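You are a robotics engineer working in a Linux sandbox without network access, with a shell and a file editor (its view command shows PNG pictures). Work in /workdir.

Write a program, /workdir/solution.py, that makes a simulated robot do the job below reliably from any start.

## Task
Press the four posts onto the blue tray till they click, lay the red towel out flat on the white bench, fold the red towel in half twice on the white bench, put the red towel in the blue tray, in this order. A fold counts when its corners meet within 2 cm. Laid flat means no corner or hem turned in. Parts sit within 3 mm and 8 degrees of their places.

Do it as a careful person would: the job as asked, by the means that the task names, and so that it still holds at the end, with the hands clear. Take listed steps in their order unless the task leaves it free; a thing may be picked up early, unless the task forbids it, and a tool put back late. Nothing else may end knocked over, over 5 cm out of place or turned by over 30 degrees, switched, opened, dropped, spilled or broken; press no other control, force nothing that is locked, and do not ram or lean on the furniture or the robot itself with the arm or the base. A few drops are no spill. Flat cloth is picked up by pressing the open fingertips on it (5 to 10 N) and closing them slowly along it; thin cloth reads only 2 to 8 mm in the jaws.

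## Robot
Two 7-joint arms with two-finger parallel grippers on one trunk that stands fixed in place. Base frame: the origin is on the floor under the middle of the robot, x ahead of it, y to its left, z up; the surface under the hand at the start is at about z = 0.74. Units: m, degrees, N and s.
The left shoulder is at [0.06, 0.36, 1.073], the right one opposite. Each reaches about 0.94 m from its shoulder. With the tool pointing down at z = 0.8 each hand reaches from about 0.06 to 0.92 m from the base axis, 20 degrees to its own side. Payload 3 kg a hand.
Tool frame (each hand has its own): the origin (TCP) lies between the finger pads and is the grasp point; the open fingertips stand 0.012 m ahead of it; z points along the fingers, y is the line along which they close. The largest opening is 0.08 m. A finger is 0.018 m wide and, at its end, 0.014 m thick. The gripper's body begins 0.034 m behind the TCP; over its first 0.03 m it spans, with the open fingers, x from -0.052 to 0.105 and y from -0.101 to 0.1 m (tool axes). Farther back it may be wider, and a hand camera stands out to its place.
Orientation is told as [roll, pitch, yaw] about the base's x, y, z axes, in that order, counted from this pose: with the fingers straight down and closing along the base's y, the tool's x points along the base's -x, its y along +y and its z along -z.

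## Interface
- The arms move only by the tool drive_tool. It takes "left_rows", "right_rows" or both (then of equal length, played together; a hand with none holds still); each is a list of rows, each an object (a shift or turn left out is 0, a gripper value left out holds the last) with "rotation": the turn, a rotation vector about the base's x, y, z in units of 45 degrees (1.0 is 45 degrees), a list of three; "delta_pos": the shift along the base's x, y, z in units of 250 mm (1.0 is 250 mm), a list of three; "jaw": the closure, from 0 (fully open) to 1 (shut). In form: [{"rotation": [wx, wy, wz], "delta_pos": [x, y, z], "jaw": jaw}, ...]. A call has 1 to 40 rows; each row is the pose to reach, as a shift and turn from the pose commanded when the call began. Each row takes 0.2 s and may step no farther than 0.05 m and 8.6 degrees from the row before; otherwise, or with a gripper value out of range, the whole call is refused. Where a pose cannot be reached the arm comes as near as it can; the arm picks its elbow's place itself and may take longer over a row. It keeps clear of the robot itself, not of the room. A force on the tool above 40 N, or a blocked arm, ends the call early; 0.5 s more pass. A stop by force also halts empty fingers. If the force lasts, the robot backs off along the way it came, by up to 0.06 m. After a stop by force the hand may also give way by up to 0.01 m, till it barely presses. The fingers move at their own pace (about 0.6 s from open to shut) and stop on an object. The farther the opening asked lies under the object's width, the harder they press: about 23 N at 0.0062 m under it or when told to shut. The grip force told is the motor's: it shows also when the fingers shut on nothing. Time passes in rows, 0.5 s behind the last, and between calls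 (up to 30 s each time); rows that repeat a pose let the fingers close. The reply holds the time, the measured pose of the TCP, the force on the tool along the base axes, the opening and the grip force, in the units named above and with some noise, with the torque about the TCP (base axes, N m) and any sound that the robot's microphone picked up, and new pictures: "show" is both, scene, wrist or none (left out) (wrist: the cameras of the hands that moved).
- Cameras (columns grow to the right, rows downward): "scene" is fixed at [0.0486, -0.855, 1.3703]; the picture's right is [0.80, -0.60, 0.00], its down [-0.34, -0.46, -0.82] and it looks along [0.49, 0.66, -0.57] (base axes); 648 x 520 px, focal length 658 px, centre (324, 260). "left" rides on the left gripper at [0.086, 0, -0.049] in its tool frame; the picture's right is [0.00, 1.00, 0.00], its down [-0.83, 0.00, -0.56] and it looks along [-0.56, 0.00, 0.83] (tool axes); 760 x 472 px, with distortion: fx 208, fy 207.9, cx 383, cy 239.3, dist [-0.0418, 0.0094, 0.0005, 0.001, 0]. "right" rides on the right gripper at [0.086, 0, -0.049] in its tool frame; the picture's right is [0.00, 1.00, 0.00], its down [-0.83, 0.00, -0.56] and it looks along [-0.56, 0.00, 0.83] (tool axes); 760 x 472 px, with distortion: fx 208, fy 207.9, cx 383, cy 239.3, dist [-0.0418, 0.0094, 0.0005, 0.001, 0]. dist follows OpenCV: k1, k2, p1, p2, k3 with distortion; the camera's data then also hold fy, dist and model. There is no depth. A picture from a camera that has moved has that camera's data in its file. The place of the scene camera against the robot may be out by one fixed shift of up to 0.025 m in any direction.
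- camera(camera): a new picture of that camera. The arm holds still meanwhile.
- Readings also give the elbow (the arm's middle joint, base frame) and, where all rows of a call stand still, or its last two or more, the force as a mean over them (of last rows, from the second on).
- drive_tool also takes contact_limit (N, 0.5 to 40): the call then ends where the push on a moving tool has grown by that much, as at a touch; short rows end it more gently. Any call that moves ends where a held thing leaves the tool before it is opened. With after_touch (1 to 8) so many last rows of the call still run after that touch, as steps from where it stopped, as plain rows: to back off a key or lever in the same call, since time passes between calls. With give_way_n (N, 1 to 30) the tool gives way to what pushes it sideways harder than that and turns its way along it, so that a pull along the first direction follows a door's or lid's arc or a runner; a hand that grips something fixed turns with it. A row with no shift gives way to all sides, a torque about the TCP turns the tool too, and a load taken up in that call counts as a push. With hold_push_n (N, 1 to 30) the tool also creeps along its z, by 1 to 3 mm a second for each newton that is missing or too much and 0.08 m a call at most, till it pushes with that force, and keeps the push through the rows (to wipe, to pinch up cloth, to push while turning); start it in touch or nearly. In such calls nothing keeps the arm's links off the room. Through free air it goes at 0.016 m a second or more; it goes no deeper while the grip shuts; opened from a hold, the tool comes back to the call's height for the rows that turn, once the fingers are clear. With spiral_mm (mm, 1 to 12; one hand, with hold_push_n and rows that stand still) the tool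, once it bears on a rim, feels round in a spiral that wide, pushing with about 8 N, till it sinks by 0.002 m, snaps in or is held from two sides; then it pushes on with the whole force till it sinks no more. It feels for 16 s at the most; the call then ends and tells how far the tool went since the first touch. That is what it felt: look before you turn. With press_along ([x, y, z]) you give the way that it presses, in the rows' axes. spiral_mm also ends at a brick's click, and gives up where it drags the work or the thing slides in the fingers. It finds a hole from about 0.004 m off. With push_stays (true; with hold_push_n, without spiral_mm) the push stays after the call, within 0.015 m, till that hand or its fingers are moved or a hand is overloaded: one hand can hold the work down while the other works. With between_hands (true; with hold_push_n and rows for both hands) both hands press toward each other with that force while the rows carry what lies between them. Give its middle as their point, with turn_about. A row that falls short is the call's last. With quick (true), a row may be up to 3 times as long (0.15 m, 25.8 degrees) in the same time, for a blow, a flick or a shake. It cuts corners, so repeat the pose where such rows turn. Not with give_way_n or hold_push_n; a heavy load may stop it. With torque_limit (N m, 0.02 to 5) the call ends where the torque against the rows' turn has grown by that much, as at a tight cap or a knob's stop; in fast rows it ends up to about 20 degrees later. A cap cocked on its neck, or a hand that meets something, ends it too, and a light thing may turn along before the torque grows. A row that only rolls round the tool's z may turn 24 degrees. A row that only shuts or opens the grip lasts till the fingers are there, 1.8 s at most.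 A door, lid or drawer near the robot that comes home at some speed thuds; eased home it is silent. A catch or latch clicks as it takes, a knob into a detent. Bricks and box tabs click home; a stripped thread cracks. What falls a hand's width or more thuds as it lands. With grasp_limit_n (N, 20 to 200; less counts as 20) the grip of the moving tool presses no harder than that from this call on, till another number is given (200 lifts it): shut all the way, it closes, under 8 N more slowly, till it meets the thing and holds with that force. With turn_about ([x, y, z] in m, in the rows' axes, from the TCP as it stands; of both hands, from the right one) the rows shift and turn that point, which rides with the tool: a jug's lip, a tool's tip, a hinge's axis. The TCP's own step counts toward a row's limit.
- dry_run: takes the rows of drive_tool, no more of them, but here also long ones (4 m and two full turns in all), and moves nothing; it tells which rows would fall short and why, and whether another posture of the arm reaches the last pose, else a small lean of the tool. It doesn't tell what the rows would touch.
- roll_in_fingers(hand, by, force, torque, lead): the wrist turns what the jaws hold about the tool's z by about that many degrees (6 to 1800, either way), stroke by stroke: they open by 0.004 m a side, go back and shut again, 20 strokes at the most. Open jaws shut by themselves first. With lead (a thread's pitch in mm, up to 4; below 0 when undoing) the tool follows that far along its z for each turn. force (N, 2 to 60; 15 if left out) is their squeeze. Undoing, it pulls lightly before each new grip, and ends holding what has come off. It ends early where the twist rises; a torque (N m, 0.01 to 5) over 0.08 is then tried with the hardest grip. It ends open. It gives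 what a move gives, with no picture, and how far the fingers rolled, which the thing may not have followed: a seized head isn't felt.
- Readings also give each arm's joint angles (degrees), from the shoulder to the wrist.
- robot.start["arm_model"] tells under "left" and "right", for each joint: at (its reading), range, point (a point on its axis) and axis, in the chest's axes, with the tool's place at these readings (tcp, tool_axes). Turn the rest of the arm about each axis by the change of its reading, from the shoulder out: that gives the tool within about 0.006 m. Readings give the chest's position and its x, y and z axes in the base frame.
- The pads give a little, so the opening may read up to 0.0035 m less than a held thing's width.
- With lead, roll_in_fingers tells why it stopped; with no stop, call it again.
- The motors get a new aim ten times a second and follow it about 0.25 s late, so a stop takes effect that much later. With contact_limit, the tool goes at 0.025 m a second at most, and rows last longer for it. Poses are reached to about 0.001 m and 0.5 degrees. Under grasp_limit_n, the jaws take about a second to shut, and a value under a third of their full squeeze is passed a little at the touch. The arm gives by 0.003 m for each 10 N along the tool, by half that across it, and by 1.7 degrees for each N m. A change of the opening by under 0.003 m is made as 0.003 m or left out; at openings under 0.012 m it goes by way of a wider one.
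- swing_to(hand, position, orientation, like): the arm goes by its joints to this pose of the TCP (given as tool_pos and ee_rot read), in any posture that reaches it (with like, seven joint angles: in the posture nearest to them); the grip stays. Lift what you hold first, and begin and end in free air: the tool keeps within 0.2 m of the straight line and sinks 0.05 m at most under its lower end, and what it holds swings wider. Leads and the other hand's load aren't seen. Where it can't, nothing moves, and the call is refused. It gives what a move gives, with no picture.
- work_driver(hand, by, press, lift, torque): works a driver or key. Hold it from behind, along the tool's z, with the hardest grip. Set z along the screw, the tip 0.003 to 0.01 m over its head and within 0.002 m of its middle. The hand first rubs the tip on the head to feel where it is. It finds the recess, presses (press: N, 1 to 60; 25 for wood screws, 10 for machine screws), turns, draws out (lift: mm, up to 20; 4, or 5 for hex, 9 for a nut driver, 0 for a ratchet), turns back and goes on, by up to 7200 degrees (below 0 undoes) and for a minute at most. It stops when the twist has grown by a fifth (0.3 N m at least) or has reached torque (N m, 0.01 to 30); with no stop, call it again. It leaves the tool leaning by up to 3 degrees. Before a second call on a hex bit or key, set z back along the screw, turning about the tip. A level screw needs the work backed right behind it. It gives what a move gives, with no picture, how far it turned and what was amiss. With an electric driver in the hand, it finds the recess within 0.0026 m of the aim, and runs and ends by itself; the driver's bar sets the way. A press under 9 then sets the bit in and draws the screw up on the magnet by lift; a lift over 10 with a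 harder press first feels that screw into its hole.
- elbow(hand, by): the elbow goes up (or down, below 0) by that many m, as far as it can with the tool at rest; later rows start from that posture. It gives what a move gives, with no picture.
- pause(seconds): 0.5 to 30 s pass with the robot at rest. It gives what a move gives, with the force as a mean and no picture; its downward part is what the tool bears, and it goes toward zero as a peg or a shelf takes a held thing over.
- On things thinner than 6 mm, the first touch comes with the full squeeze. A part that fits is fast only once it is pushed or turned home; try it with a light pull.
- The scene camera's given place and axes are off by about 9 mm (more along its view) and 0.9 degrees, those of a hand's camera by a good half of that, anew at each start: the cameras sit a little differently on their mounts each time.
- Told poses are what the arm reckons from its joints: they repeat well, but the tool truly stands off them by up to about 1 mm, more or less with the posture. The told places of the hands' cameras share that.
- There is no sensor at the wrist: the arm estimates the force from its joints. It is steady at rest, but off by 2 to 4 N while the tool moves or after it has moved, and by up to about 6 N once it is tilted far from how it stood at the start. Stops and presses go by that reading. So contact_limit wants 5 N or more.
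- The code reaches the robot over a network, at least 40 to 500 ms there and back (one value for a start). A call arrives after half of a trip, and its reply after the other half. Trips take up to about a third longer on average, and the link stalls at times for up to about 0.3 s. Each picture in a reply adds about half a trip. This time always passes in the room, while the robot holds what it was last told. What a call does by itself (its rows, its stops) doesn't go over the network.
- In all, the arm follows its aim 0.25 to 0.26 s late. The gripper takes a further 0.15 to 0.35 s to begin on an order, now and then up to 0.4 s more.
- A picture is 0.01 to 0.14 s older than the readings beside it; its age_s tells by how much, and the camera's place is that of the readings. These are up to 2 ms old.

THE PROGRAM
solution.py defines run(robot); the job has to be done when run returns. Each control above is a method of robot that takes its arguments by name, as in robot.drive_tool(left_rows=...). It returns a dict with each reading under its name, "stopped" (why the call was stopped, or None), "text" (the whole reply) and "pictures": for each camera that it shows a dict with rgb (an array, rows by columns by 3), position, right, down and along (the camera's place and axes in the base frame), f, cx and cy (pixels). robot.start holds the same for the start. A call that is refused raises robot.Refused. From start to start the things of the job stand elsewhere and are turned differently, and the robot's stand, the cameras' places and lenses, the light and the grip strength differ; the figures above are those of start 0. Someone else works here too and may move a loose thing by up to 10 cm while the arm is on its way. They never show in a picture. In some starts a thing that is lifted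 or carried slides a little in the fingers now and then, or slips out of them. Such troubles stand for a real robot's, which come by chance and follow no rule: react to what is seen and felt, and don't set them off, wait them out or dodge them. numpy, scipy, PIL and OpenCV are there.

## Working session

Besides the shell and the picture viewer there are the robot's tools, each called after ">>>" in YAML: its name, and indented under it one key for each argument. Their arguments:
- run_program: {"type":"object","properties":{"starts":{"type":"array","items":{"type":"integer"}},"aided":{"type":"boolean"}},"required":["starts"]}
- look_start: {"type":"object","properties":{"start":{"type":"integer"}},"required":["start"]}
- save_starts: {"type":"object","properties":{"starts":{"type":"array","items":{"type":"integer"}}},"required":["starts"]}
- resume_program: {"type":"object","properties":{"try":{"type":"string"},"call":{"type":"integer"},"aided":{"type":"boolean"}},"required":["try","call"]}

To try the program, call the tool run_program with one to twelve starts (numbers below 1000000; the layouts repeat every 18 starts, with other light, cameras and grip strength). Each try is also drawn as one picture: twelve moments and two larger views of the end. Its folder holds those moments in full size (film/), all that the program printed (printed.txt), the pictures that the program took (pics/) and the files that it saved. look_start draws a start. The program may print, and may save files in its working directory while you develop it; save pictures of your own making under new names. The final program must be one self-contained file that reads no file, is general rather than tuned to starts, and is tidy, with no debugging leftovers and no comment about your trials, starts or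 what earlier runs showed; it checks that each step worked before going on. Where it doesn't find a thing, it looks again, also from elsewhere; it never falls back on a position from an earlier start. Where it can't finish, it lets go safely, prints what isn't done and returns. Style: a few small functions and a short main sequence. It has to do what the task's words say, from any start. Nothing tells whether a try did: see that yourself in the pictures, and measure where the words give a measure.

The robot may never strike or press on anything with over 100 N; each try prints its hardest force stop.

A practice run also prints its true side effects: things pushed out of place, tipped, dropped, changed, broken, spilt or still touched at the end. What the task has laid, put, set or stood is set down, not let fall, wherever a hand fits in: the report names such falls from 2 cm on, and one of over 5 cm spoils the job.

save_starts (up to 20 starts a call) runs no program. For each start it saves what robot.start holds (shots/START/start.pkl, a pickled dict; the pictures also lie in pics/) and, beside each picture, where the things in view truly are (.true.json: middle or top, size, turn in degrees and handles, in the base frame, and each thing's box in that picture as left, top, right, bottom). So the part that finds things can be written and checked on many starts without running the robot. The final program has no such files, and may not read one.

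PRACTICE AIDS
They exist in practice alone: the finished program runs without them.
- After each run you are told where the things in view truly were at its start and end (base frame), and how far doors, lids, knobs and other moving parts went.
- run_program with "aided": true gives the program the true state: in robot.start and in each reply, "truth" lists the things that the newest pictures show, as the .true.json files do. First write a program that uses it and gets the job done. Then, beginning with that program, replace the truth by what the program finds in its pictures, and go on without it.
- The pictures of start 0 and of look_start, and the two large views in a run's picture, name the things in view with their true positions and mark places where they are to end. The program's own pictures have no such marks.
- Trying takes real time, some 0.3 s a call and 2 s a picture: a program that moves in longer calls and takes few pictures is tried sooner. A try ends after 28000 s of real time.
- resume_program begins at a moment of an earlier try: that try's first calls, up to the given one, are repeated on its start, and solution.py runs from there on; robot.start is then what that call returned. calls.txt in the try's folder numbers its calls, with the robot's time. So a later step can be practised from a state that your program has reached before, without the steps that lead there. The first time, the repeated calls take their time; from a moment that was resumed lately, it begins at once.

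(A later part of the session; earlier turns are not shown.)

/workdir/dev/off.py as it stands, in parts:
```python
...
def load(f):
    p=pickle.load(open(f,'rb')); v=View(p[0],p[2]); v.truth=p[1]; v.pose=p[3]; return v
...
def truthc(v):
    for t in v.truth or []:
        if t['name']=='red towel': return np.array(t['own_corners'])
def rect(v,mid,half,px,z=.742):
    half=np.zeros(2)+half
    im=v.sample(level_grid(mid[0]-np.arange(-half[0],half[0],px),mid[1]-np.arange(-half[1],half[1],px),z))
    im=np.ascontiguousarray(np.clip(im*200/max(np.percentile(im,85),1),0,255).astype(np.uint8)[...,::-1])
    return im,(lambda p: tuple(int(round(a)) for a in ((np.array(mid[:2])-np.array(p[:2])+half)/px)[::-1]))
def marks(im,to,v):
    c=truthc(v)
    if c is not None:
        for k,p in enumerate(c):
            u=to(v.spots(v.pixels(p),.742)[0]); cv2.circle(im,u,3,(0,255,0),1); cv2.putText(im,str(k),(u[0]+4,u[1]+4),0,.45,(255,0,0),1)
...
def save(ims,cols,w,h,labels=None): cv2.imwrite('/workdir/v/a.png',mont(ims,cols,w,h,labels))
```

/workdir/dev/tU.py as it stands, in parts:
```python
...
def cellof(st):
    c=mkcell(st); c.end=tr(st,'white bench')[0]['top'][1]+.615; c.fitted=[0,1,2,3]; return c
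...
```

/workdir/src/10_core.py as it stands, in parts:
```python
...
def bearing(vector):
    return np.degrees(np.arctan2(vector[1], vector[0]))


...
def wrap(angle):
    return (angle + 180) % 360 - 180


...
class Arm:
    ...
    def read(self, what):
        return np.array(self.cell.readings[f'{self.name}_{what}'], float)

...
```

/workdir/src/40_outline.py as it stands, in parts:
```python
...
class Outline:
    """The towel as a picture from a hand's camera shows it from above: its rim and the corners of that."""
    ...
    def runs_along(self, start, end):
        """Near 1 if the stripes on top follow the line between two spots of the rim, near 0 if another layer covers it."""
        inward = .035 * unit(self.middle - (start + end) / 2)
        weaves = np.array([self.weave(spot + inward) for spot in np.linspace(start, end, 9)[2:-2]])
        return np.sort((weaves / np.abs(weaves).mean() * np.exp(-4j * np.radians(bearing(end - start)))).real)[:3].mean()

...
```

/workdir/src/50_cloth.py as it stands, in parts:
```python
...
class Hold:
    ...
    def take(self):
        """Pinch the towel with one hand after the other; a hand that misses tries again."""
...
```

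View /workdir/v/a.png

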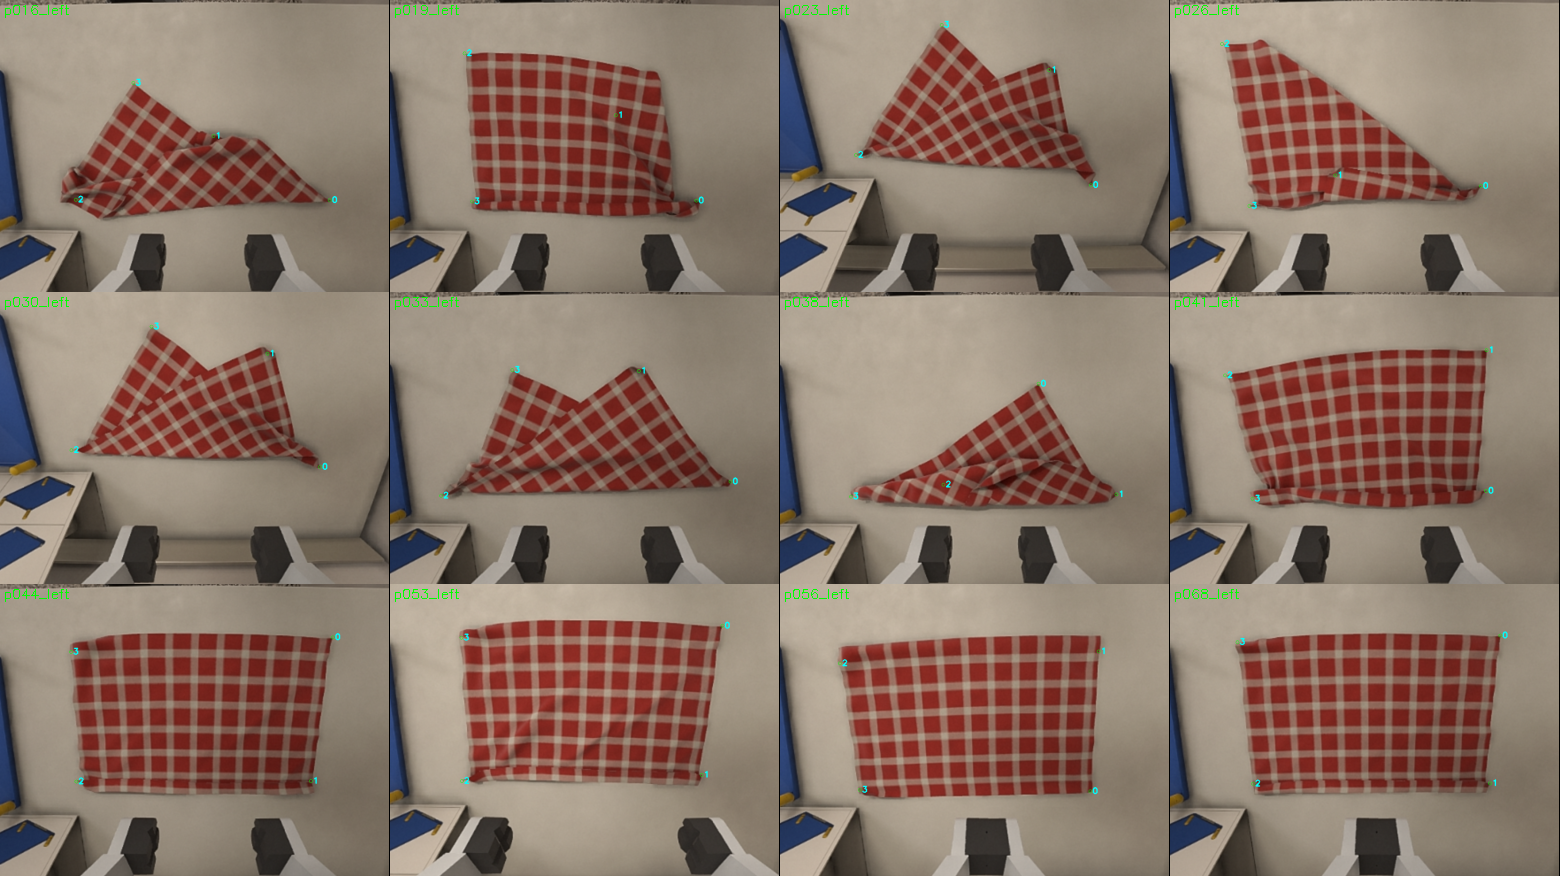

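```bash
cd /workdir; sed -n '/^def course/,/^def carried/p;/def settle_grips/,$p' dev/src_078/50_cloth.py; sed -n '/^def handiest_end/,/^def hold_by_pair/p;/^def lay_out/,/^def wipe/p' dev/src_078/60_towel.py; sed -n '151,200p' dev/x10.py; for r in 066 067 068; do grep -h 'VARIANT\|TOWEL' runs/${r}_start1/log.txt | cut -c1-220; done; awk '/TOWEL hung/{f=1} f&&/  t /{print; n++} n>3{exit}' runs/068_start1/log.txt | cut -c1-150;  grep -B3 'TOWEL hung' runs/068_start1/log.txt | head -4 | cut -c1-150
```

```text
def course(start, end, steps):
    """The stations from a grip on the bench up, round and through the steps; the seventh is the first step."""
    lay = np.array([(*(end[:2] - back * heading(end[3])), height, end[3]) for back, height in steps])
    lifted = start + [.7, .7, 1, 0] * (lay[0] - start)
    return np.array([start + [0, 0, .04, 0], *np.linspace(lifted, lay[0], 6), *lay[1:]])


def carried(arm, grip, start, stations):
    def settle_grips(self, slack=.002):
        """Centre the grips on the first station, as far apart as the hands now stand."""
        span = np.linalg.norm(np.ptp([arm.pose[:2] for arm in self.plans], axis=0))
        self.grips = {arm: np.array([*(self.start[:2] + unit(self.spots[arm] - self.start[:2]) * (span - slack) / 2), *way[1, 2:]])
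                      for arm, (_, _, way) in self.plans.items()}

    def follow(self, stations, speed=.16):
        """Move without setting the towel swinging, and go on to the end if it slips. Tells whether it is still held."""
        ways = {arm: carried(arm, grip, self.start, stations) for arm, grip in self.grips.items()}
        if self.cell.drive(ways, speed=speed, ease=5)['stopped']:
            self.cell.drive({arm: poses[-1:] for arm, poses in ways.items()}, speed=speed)
        return all(map(self.holds, ways))

    def stretch(self):
        """Draw the hanging towel taut between the hands."""
        left, right = self.cell.left, self.cell.right
        apart = right.pose[:2] + .58 * unit(left.pose[:2] - right.pose[:2])
        left.move([[*apart, *left.pose[2:]]], speed=.025, contact_limit=7)
        self.settle_grips(.008)
        log('SPAN', np.linalg.norm(left.pose[:2] - right.pose[:2]))  # DEV

    def let_go(self, arms, press=True):
        """Open the jaws, if need be pressing lightly to smooth the pleat, and lift the hands off."""
        if arms:
            self.work_jaws(arms, *([[0] * 4 + [*np.linspace(.3, 1.1, 6)]] if press else [[.6]]), **({'hold_push_n': 4} if press else {}))
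            lift_off(self.cell, arms)

    def unroll(self):
        """Let go of a scooped end, stroke its flap out forward from behind, and draw the hem taut between two fingertips."""
        cell, way = self.cell, self.stations[-1, 3]
        ahead, roots = np.r_[heading(way), 0, 0, 0], {arm: raised(arm.pose, PINCH_Z - arm.pose[2]) for arm in self.grips}
        outward = {arm: np.r_[unit((roots[arm] - roots[arm.other])[:2]), 0, 0, 0] for arm in roots}
        cell.drive({arm: [arm.pose] * 4 + [raised(arm.pose, .04)] for arm in roots}, speed=.1, opening=.02)
        scene(cell, 'released')  # DEV
        stroke(cell, {arm: root - .038 * ahead for arm, root in roots.items()}, way)
        cell.drive({arm: [raised(arm.pose, .035)] for arm in roots}, speed=.12)
        scene(cell, 'wiped')  # DEV
        touch(cell, {arm: root + .018 * ahead - .014 * outward[arm] for arm, root in roots.items()})
        cell.drive({arm: [arm.pose + .016 * outward[arm]] * 2 for arm in roots}, speed=.025)
        lift_off(cell, roots)


def handiest_end(hold, facing, size, steps):
    """The cost of the best place to lay the towel with a size (depth, width), facing a way, and the station there."""
    cell, turn = hold.cell, facing - hold.start[3]
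    middles = level_grid(cell.front + np.arange(.1, .45, .015), cell.tray[1] + np.arange(.2, .8, .015))[..., :2].reshape(-1, 2)
    rim = middles[:, None] + (SQUARE * size) @ spin(facing).T
    room = np.min([cell.beside_tray(rim) - .1, cell.before_leaflet(rim, BENCH) - .055,
                   3 * (rim[..., 0] - cell.front - .03), .5 * (cell.end - .2 - rim[..., 1])], axis=(0, 2))
    costs = (np.minimum(room, 0) / .025) ** 2 + (turn / 120) ** 2
    costs += np.min([strain(cell.left, rim[:, a]) + strain(cell.right, rim[:, b]) for a, b in (FLANKS if size is TOWEL else SPINE)], 0)
    ends = middles + size[0] / 2 * heading(facing)
    for arm, spot in hold.spots.items():
        hands = ends + spin(turn) @ (spot - hold.start[:2])
        costs += np.max([strain(arm, hands - back * heading(facing), height) for back, height in steps], 0) + strain(arm, spot)
    return costs.min() + np.linalg.norm(ends[costs.argmin()] - hold.start[:2]), np.array([*ends[costs.argmin()], 0, facing])


def best_hold(options, steps, tries=5):
    """Of options (cost, end, hold), the cheapest hold that the arms can carry through; or None."""
    for _, end, hold in sorted(options, key=lambda option: option[0])[:tries]:
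        if hold.plan(course(hold.start, end, steps)):
            hold.middle = end[:2] - (steps[1][0] - .035) / 2 * heading(end[3])
            return hold
    return None


def two_handed(cell, towel, places, steps, flip):
    """Options for taking two places (corner, pinch), one in each hand, and laying the towel down, flipped or as it lies."""
    options = []
    for right, left in (places, places[::-1]):
        across = 90 + wrap(bearing(left[0].tip - right[0].tip) - 90)
        side = 90 if ((left[0].tip - towel.middle) @ heading(across + 90) > 0) != flip else -90
        if abs(across - 90) < 125:
            hold = Hold(cell, {cell.right: right, cell.left: left}, across + side)
            for final in (45, 60, 70, 80, 90, 100, 110):
                cost, end = handiest_end(hold, final + side, TOWEL, steps)
                options.append((cost + ((final - 90) / 20) ** 2 + ((across - 90) / 120) ** 2, end, hold))
    return options


def hold_by_pair(cell, towel, tried):
def lay_out(cell, towel, tried):
    """Hang the towel up and lay it down more open. Hung by one corner it shows the opposite one; hung by these, the others."""
    hold = hold_by_pair(cell, towel, tried) or hold_by_one(cell, towel, tried)
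    if hold is None:
        raise Unfinished('the towel lies out of reach')
    if not hold.take():
        tried.append(np.array([*hold.spots.values()]))
        return towel.middle
    if hold.follow(hold.stations[:7], .22) and len(hold.grips) == 2:
        hold.stretch()
    if hold.follow(hold.stations[6:]):
        tried.append(np.array([arm.pose[:2] for arm in hold.grips]))
    hold.let_go(hold.grips)
    return hold.middle


def turn_over(cell, towel, corners):
    """Lay the open towel down on its other face, which brings what was tucked under to the top. Tells where it lies then."""
    steps, options = trailing(TOWEL[0], FLAP), []
    for pair in (corners[1:3], [corners[3], corners[0]]):
        options += [(cost + 40 * (pair[0].blunt + pair[1].blunt), end, hold)
                    for cost, end, hold in two_handed(cell, towel, scoops(pair), steps, True)]
    hold = best_hold(options, steps, 14)
    if hold is None or not hold.take():
        return None
    hold.follow(hold.stations[:7], .22)
    scene(cell, 'hung')  # DEV
    hold.follow(hold.stations[6:])
    hold.unroll()
    return hold.middle


def wipe(cell, corner):
def ramp(*w, n=4):
    return [tuple(p) for a, b in zip(w, w[1:]) for p in np.linspace(a, b, n + 1)[1:]] + [w[-1]] * 3
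LAY = lambda x, s, r: [(x + s * d, h, s * r * k) for d, h, k in [(.05, .17, 1), (.1, .135, 1), (.145, .1, 1), (.18, .07, 1), (.21, .045, .8), (.235, .025, .55), (.25, .012, .4), (.25, .012, .4)]]
R1 = [('hung', ramp((0, .204, 0), (-.02, .19, 50), n=6)), ('laid', LAY(-.02, 1, 50)),
      ('hung', ramp((.23, .012, 20), (.2, .15, 0), (.3, .2, 0), n=5)), ('laid', LAY(.3, -1, 0)),
      ('hung', ramp((.05, .012, 0), (.1, .15, 0), (.32, .19, -55), n=6)), ('laid', LAY(.32, -1, 55))]
R2 = [('a', [(.03, .18, 0), (.06, .155, 0)]), ('b', [(.08, .14, 0)]), ('c', [(.1, .125, 0)]), ('d', [(.12, .11, 0)]), ('e', [(.15, .09, 0)]), ('f', [(.18, .07, 0)]), ('g', [(.21, .05, 0), (.25, .045, 0)]),
      ('hung', ramp((.25, .045, 0), (.25, .15, 0), (.3, .2, 0), n=4)), ('laid', LAY(.3, -1, 0))]
DOWN = lambda x: [(x + d, h, 0) for d, h in [(.06, .165), (.11, .13), (.15, .095), (.18, .06), (.2, .03), (.215, .012)]]
R3 = [('back', ramp((0, .197, 0), (-.06, .195, 0), n=3)), ('a', DOWN(-.06)), ('b', [(.165, .002, 0), (.175, 0, 0)]), ('c', [(.19, -.001, 0), (.205, -.001, 0), (.22, -.001, 0)]),
      ('d', [(.24, .002, 10), (.26, .004, 22)]), ('e', [(.27, .03, 10), (.27, .05, 0)]), ('f', [(.29, .03, 0), (.31, .006, 0)])]

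PRE = [(.02, .2), (.05, .2), (.09, .2), (.13, .2), (.15, .2), (.16, .2), (.16, .2), (.16, .2)]
S1 = PRE + [(.05, .18), (.16, .09), (.23, .01), (.25, .006), (.25, .006)]
S2 = PRE + [(.1, .2), (.0, .17), (.11, .08), (.18, .01), (.2, .006), (.2, .006)]
S3 = [(.0, .175), (.11, .085), (.19, .008), (.2, .006), (.2, .006)]
S4 = PRE + [(.02, .2), (.15, .14), (.22, .015), (.24, .006), (.24, .006)]

PRE2 = [(.02, .2), (.05, .2), (.09, .2), (.13, .2), (.17, .2), (.21, .2), (.24, .2), (.25, .2), (.25, .2), (.25, .2)]
S5 = [(.12, .2), (.22, .2), (.12, .2), (.0, .18), (.12, .1), (.19, .01), (.21, .006), (.21, .006)]
S6 = PRE2 + [(.14, .2), (.0, .18), (.12, .095), (.19, .01), (.21, .006), (.21, .006)]
S7 = PRE2 + [(.14, .195), (.01, .15), (.11, .045), (.15, .006), (.19, .006), (.19, .006)]
S8 = PRE2 + [(.22, .2), (.16, .2), (.07, .19), (-.02, .16), (.09, .06), (.15, .006), (.19, .006), (.19, .006)]

def swings(cell, variants, way=.5, tilt=(0, -10)):
    LIMIT[0] = time.time() - T0 + 500
    P0 = {a: a.pose for a in (cell.left, cell.right)}; h0 = cell.left.pose[2] - PINCH_Z
    at = lambda a, d, h: P0[a] + [*(d * heading(way)), h - .004 - h0, 0, (h / h0 - 1) * (tilt[0] if a.side > 0 else -tilt[1])]
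    for k, (x0, s, v) in enumerate(variants):
        here = (cell.left.pose - P0[cell.left])[:2] @ heading(way)
        cell.drive({a: [at(a, here, v[0][1] * .7 if k else v[0][1]), at(a, x0, v[0][1])] for a in P0}, speed=.18, ease=4); cell.call('pause', seconds=1); scene(cell, 'hung')
        cell.drive({a: [at(a, x0 + s * d, h) for d, h in v[1:] + [(v[-1][0] + .015, .01)]] for a in P0}, speed=.74, quick=True); scene(cell, 'laid')
W1 = [(0, .2), (.044, .184), (.129, .189), (.043, .189), (-.042, .17), (.002, .094), (.069, .035), (.121, .01)]
W2 = [(0, .2), (.07, .19), (.15, .195), (.06, .195), (-.035, .175), (.02, .09), (.09, .025), (.13, .01)]
   1 VARIANT h12, {}
   2 TOWEL  [[0.762, 0.512, 0.747], [0.416, 0.498, 0.745], [0.423, -0.009, 0.749], [0.772, 0.007, 0.741]] 0.97 0.752 {}
   5 TOWEL seen [[0.762, 0.512, 0.747], [0.416, 0.498, 0.745], [0.423, -0.009, 0.749], [0.772, 0.007, 0.741]] 0.97 0.752 {}
  76 TOWEL taken [[0.77, 0.492, 0.747], [0.418, 0.487, 0.745], [0.421, 0.009, 0.746], [0.775, 0.022, 0.741]] 0.92 0.764 {}
 101 TOWEL hung [[0.747, -0.027, 0.777], [0.4, -0.048, 0.773], [0.394, -0.058, 0.772], [0.744, -0.045, 0.782]] 0.06 1.033 {'03': 18, '12': 12}
 125 TOWEL laid [[0.746, 0.075, 0.741], [0.406, 0.084, 0.741], [0.388, 0.062, 0.745], [0.739, 0.074, 0.744]] 0.49 0.764 {'03': 7, '12': 28}
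 145 TOWEL seen [[0.746, 0.075, 0.741], [0.406, 0.084, 0.741], [0.388, 0.062, 0.745], [0.739, 0.074, 0.744]] 0.5 0.754 {'03': 7, '12': 28}
 208 TOWEL taken [[0.733, 0.08, 0.741], [0.424, 0.086, 0.741], [0.404, 0.064, 0.746], [0.73, 0.084, 0.743]] 0.46 0.766 {'03': 5, '12': 30}
 237 TOWEL hung [[0.552, 0.12, 0.741], [0.453, 0.111, 0.741], [0.412, -0.015, 0.807], [0.448, 0.01, 0.797]] 0.15 0.952 {'01': 99, '23': 44}
 266 TOWEL laid [[0.621, 0.105, 0.741], [0.49, 0.132, 0.741], [0.541, -0.002, 0.743], [0.612, -0.014, 0.744]] 0.29 0.775 {'23': 72}
 284 TOWEL seen [[0.621, 0.105, 0.741], [0.49, 0.132, 0.741], [0.542, 0.0, 0.744], [0.612, -0.014, 0.744]] 0.3 0.775 {'23': 71}
  79 VARIANT land, dict(variants=[FAST, FAST[:], BRUSH, BRUSH[:], SLOW])
  88 TOWEL laid [[0.746, 0.078, 0.741], [0.39, 0.075, 0.741], [0.388, 0.069, 0.747], [0.741, 0.08, 0.743]] 0.49 0.766 {'03': 5, '12': 6}
 113 TOWEL hung [[0.752, -0.044, 0.774], [0.399, -0.054, 0.771], [0.394, -0.065, 0.772], [0.746, -0.047, 0.781]] 0.06 1.032 {'03': 7, '12': 12}
 122 TOWEL laid [[0.745, 0.078, 0.741], [0.388, 0.077, 0.743], [0.385, 0.073, 0.747], [0.739, 0.079, 0.744]] 0.49 0.767 {'03': 6, '12': 5}
 149 TOWEL hung [[0.752, -0.04, 0.774], [0.4, -0.051, 0.771], [0.395, -0.061, 0.771], [0.746, -0.049, 0.781]] 0.06 1.032 {'03': 11, '12': 11}
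 163 TOWEL laid [[0.746, 0.077, 0.741], [0.389, 0.076, 0.743], [0.386, 0.073, 0.747], [0.74, 0.078, 0.743]] 0.49 0.766 {'03': 6, '12': 4}
 187 TOWEL hung [[0.753, -0.039, 0.775], [0.4, -0.051, 0.771], [0.396, -0.061, 0.772], [0.747, -0.048, 0.781]] 0.06 1.033 {'03': 11, '12': 11}
 200 TOWEL laid [[0.745, 0.079, 0.741], [0.388, 0.079, 0.743], [0.384, 0.076, 0.747], [0.739, 0.077, 0.743]] 0.49 0.766 {'03': 6, '12': 5}
 230 TOWEL hung [[0.754, -0.034, 0.776], [0.402, -0.05, 0.771], [0.397, -0.06, 0.771], [0.748, -0.044, 0.782]] 0.06 1.034 {'03': 12, '12': 11}
 252 TOWEL laid [[0.744, 0.079, 0.741], [0.387, 0.081, 0.743], [0.383, 0.076, 0.746], [0.738, 0.077, 0.742]] 0.49 0.767 {'03': 6, '12': 6}
  14 VARIANT h2, dict(k2=(PB(.05), PC(.058, .05)), free=True)
  28 TOWEL  [[0.746, 0.078, 0.741], [0.39, 0.075, 0.742], [0.388, 0.069, 0.748], [0.741, 0.08, 0.743]] 0.5 0.755 {'03': 5, '12': 6}
  39 TOWEL seen [[0.746, 0.078, 0.741], [0.39, 0.075, 0.742], [0.388, 0.069, 0.748], [0.741, 0.08, 0.743]] 0.5 0.755 {'03': 5, '12': 6}
 136 TOWEL taken [[0.735, 0.084, 0.741], [0.405, 0.08, 0.742], [0.403, 0.075, 0.745], [0.726, 0.085, 0.744]] 0.44 0.778 {'03': 9, '12': 5}
 179 TOWEL hung [[0.431, -0.015, 0.802], [0.403, -0.003, 0.815], [0.391, -0.017, 0.821], [0.446, -0.006, 0.824]] 0.13 0.969 {'01': 30, '02': 40, '03': 17, '12': 18, '13': 43, '23': 56}
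 214 TOWEL laid [[0.607, -0.029, 0.746], [0.574, 0.025, 0.741], [0.544, -0.015, 0.744], [0.647, -0.018, 0.743]] 0.26 0.779 {'01': 63, '02': 65, '03': 41, '12': 50, '13': 85}
 246 TOWEL seen [[0.621, -0.031, 0.744], [0.589, 0.021, 0.741], [0.563, -0.02, 0.746], [0.655, -0.022, 0.741]] 0.28 0.77 {'01': 61, '02': 59, '03': 35, '12': 49, '13': 79, '23': 92}
 212   t 412.4 left [0.7068, 0.2157, 0.7637, -88.9, -0.1] F [1.6, 0.2, 3.6] w 0.0058 6.2 q [4.0, 46.0, 9.0, 99.0, -11.0, 36.0, -70.0]
 212   t 412.4 right [0.7081, 0.0317, 0.7629, -179.6, 17.6] F [-1.3, -1.1, 0.3] w 0.0036 8.6 q [28.0, 56.0, 4.0, 83.0, -26.0, 28.0, -129.0]
 234   t 416.6 left [0.7059, 0.216, 0.8717, -88.9, 0.0] F [0.0, -0.2, -0.8] w 0.0194 0.0 q [3.0, 34.0, 11.0, 101.0, -9.0, 45.0, -71.0]
 234   t 416.6 right [0.6729, 0.0313, 0.8724, -179.5, 17.8] F [0.9, -0.4, -1.6] w 0.0198 0.0 q [27.0, 39.0, 7.0, 96.0, -26.0, 32.0, -128.0]
 177   t 408.8 left [0.4171, 0.2126, 0.9562, -88.8, 0.0] F [1.2, 0.2, -1.4] w 0.0054 5.4 q [8.0, -18.0, 15.0, 156.0, 7.0, 41.0, -72.0]
 177   t 408.8 right [0.4183, 0.0296, 0.9558, -179.5, 0.2] F [-0.2, -1.0, -0.5] w 0.0036 9.1 q [22.0, 6.0, 26.0, 130.0, -4.0, 44.0, -130.0]
 179 kept 5 scene
 179 TOWEL hung [[0.431, -0.015, 0.802], [0.403, -0.003, 0.815], [0.391, -0.017, 0.821], [0.446, -0.006, 0.824]] 0.13 0.969 {'01': 30, '02': 40, '03':
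```

```bash
cd /workdir; cat dev/tS.py; cat > dev/tX.py <<'E'
exec(open('/workdir/dev/tU.py').read().split("if __name__")[0])
c=cellof(1)
for n in (16,19,23,26,30,33,38):
    v=load(glob.glob('/workdir/runs/079_start1/p%03d_*'%n)[0]); t=Outline(c,v); C=truthc(v)[:,:2]
    name=lambda k:'%d(%.0f)'%(np.linalg.norm(C-k.tip,axis=1).argmin(),1e3*np.linalg.norm(C-k.tip,axis=1).min())
    print(n,[(name(k),round(k.merit,2),round(k.blunt,3),round(k.outward)) for k in t.corners])
    for a,b in itertools.combinations(t.corners,2):
        line=b.tip-a.tip; s=np.linalg.norm(line)
        if s>.3: print('    ',name(a),name(b),'span %.3f along %.2f ang %d %d'%(s,t.runs_along(a.tip,b.tip),wrap(a.outward-bearing(-line)),wrap(b.outward-bearing(line))))
E
python3 dev/tX.py
```

```text
exec(open('/workdir/dev/off.py').read())
def band(t,a,b):
    inward=unit((t.middle-a)-((t.middle-a)@unit(b-a))*unit(b-a))
    W=np.array([t.weave(s+d*inward) for s in np.linspace(a,b,9)[2:-2] for d in (.04,.1)])
    z=W.sum()/np.abs(W).sum()*np.exp(-4j*np.radians(bearing(b-a))); return z.real
ims=[];labs=[]
for d in sorted(glob.glob('/workdir/runs/06[15]_*')):
    st=int(d.split('start')[1]); cell=mkcell(st); L=open(d+'/log.txt').read().split('\n'); seen=[]
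    for i,l in enumerate(L):
        if 'STAGE flat' in l: break
        if 'TOWEL seen' in l:
            k=[x for x in L[:i] if ' kept ' in x][-1].split(); seen.append((int(k[2]),k[3],float(l.split(']] ')[1].split()[0])))
    for j,(n,nm,op) in enumerate(seen):
        if not .5<op<.7: continue
        v=load(d+'/p%03d_%s.pkl'%(n,nm)); c=truthc(v)[:,:2]; t=Outline(cell,v)
        if max(np.linalg.norm(c[0]-c[2]),np.linalg.norm(c[1]-c[3]))<.55: continue
        out=[]
        for a,b in((1,2),(0,3)):
            m=[min(t.corners,key=lambda q:np.linalg.norm(q.tip-c[k])) for k in (a,b)]
            out.append('len %.2f old %5.2f new %5.2f d %s m %s'%(np.linalg.norm(c[a]-c[b]),t.runs_along(c[a],c[b]),band(t,c[a],c[b]),[int(1000*np.linalg.norm(q.tip-c[k])) for q,k in zip(m,(a,b))],[round(float(q.merit),1) for q in m]))
        print(st,n,op,'->',seen[j+1][2] if j+1<len(seen) else None,' | '.join(out))
        im,to=rect(v,t.middle,(.27,.36),.002); marks(im,to,v); ims.append(im); labs.append(f'{st} {n}')
save(ims[:30],5,312,234,labs[:30])
16 [('2(31)', np.float64(0.22), np.float64(0.002), -61), ('0(2)', 0, np.float64(0.001), 72), ('3(2)', np.float64(0.93), np.float64(0.008), -168)]
     2(31) 0(2) span 0.591 along -1.19 ang 29 -17
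     0(2) 3(2) span 0.481 along 0.46 ang 12 -47
19 [('2(8)', np.float64(0.69), np.float64(0.006), -139), ('3(18)', np.float64(0.61), np.float64(0.01), -57), ('0(12)', 0, np.float64(0.014), 112), ('1(117)', np.float64(0.77), np.float64(0.005), 138)]
     2(8) 3(18) span 0.320 along 0.87 ang 45 -52
     2(8) 0(12) span 0.568 along -0.46 ang -17 54
     2(8) 1(117) span 0.371 along 0.93 ang -43 52
     3(18) 0(12) span 0.507 along 0.62 ang 30 20
     3(18) 1(117) span 0.486 along -1.12 ang -2 11
23 [('2(5)', 0, np.float64(0.014), -57), ('0(7)', 0, np.float64(0.005), 28), ('3(2)', np.float64(0.86), np.float64(0.007), -169)]
     2(5) 0(7) span 0.596 along -1.04 ang 40 -54
     2(5) 3(2) span 0.349 along 0.92 ang -17 50
     0(7) 3(2) span 0.509 along 0.26 ang -18 -35
26 [('2(9)', np.float64(0.98), np.float64(0.004), -133), ('3(9)', np.float64(0.89), np.float64(0.004), -47), ('0(2)', 0, np.float64(0.023), 106), ('2(80)', np.float64(0.04), np.float64(0.003), 160)]
     2(9) 3(9) span 0.330 along 0.88 ang 41 -51
     2(9) 0(2) span 0.592 along -0.61 ang -14 45
     3(9) 0(2) span 0.492 along 0.45 ang 38 11
     3(9) 2(80) span 0.335 along 0.53 ang -39 -11
     0(2) 2(80) span 0.532 along -0.89 ang 49 -76
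30 [('3(1)', np.float64(0.94), np.float64(0.004), -167), ('2(9)', 0, np.float64(0.011), -76), ('0(9)', 0, np.float64(0.007), 51)]
     3(1) 2(9) span 0.335 along 0.86 ang 52 -36
     3(1) 0(9) span 0.508 along -0.19 ang -39 -1
     2(9) 0(9) span 0.620 along -0.99 ang 18 -34
33 [('3(4)', np.float64(0.85), np.float64(0.005), -151), ('2(7)', 0, np.float64(0.014), -65), ('0(8)', 0, np.float64(0.037), 67)]
     3(4) 2(7) span 0.309 along 0.43 ang 62 -30
     3(4) 0(8) span 0.523 along -0.25 ang -34 4
     2(7) 0(8) span 0.640 along -0.89 ang 23 -24
38 [('3(13)', 0, np.float64(0.03), -94), ('1(6)', np.float64(0.21), np.float64(0.009), 83), ('0(2)', np.float64(0.87), np.float64(0.004), 164)]
     3(13) 1(6) span 0.592 along -0.56 ang -3 -5
     3(13) 0(2) span 0.458 along 0.67 ang -33 44
```

```bash
cd /workdir; cat > dev/tY.py <<'E'
exec(open('/workdir/dev/tU.py').read().split("if __name__")[0])
c=cellof(1); ims=[]
for n in (23,30,33):
    v=load(glob.glob('/workdir/runs/079_start1/p%03d_*'%n)[0]); t=Outline(c,v)
    im,to=rect(v,t.middle,(.27,.36),.001); marks(im,to,v)
    for p,k in zip(t.rim,t.cut): cv2.circle(im,to(p),1,(255,0,0) if not k else (0,255,255))
    for k in t.corners: cv2.circle(im,to(k.tip),8,(0,0,0),2)
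    ims.append(im)
    C=truthc(v)[:,:2]
    closed = np.vstack([t.rim, t.rim[:1]]); lengths = np.r_[0, np.cumsum(np.linalg.norm(np.diff(closed, axis=0), axis=1))]
    rim = np.column_stack([np.interp(np.arange(0, lengths[-1], .002), lengths, part) for part in closed.T])
    ahead, behind = (np.roll(rim, shift, 0) - rim for shift in (-18, 18)); angles = (bearing(behind.T) - bearing(ahead.T)) % 360
    k=np.linalg.norm(rim-C[1],axis=1).argmin(); print(np.take(angles,k+np.arange(-20,21,2),mode='wrap').round())
save(ims,2,720,540)
E
python3 dev/tY.py
```

```text
[161. 155. 150. 143. 143. 144. 138. 135. 135. 135. 135. 134. 134. 132. 133. 137. 137. 143. 147. 156. 162.]
[157. 152. 144. 141. 144. 141. 136. 134. 132. 132. 134. 134. 135. 132. 134. 136. 141. 147. 155. 159. 167.]
[165. 158. 150. 146. 143. 142. 138. 133. 133. 132. 132. 133. 134. 132. 137. 138. 139. 145. 147. 153. 162.]
```

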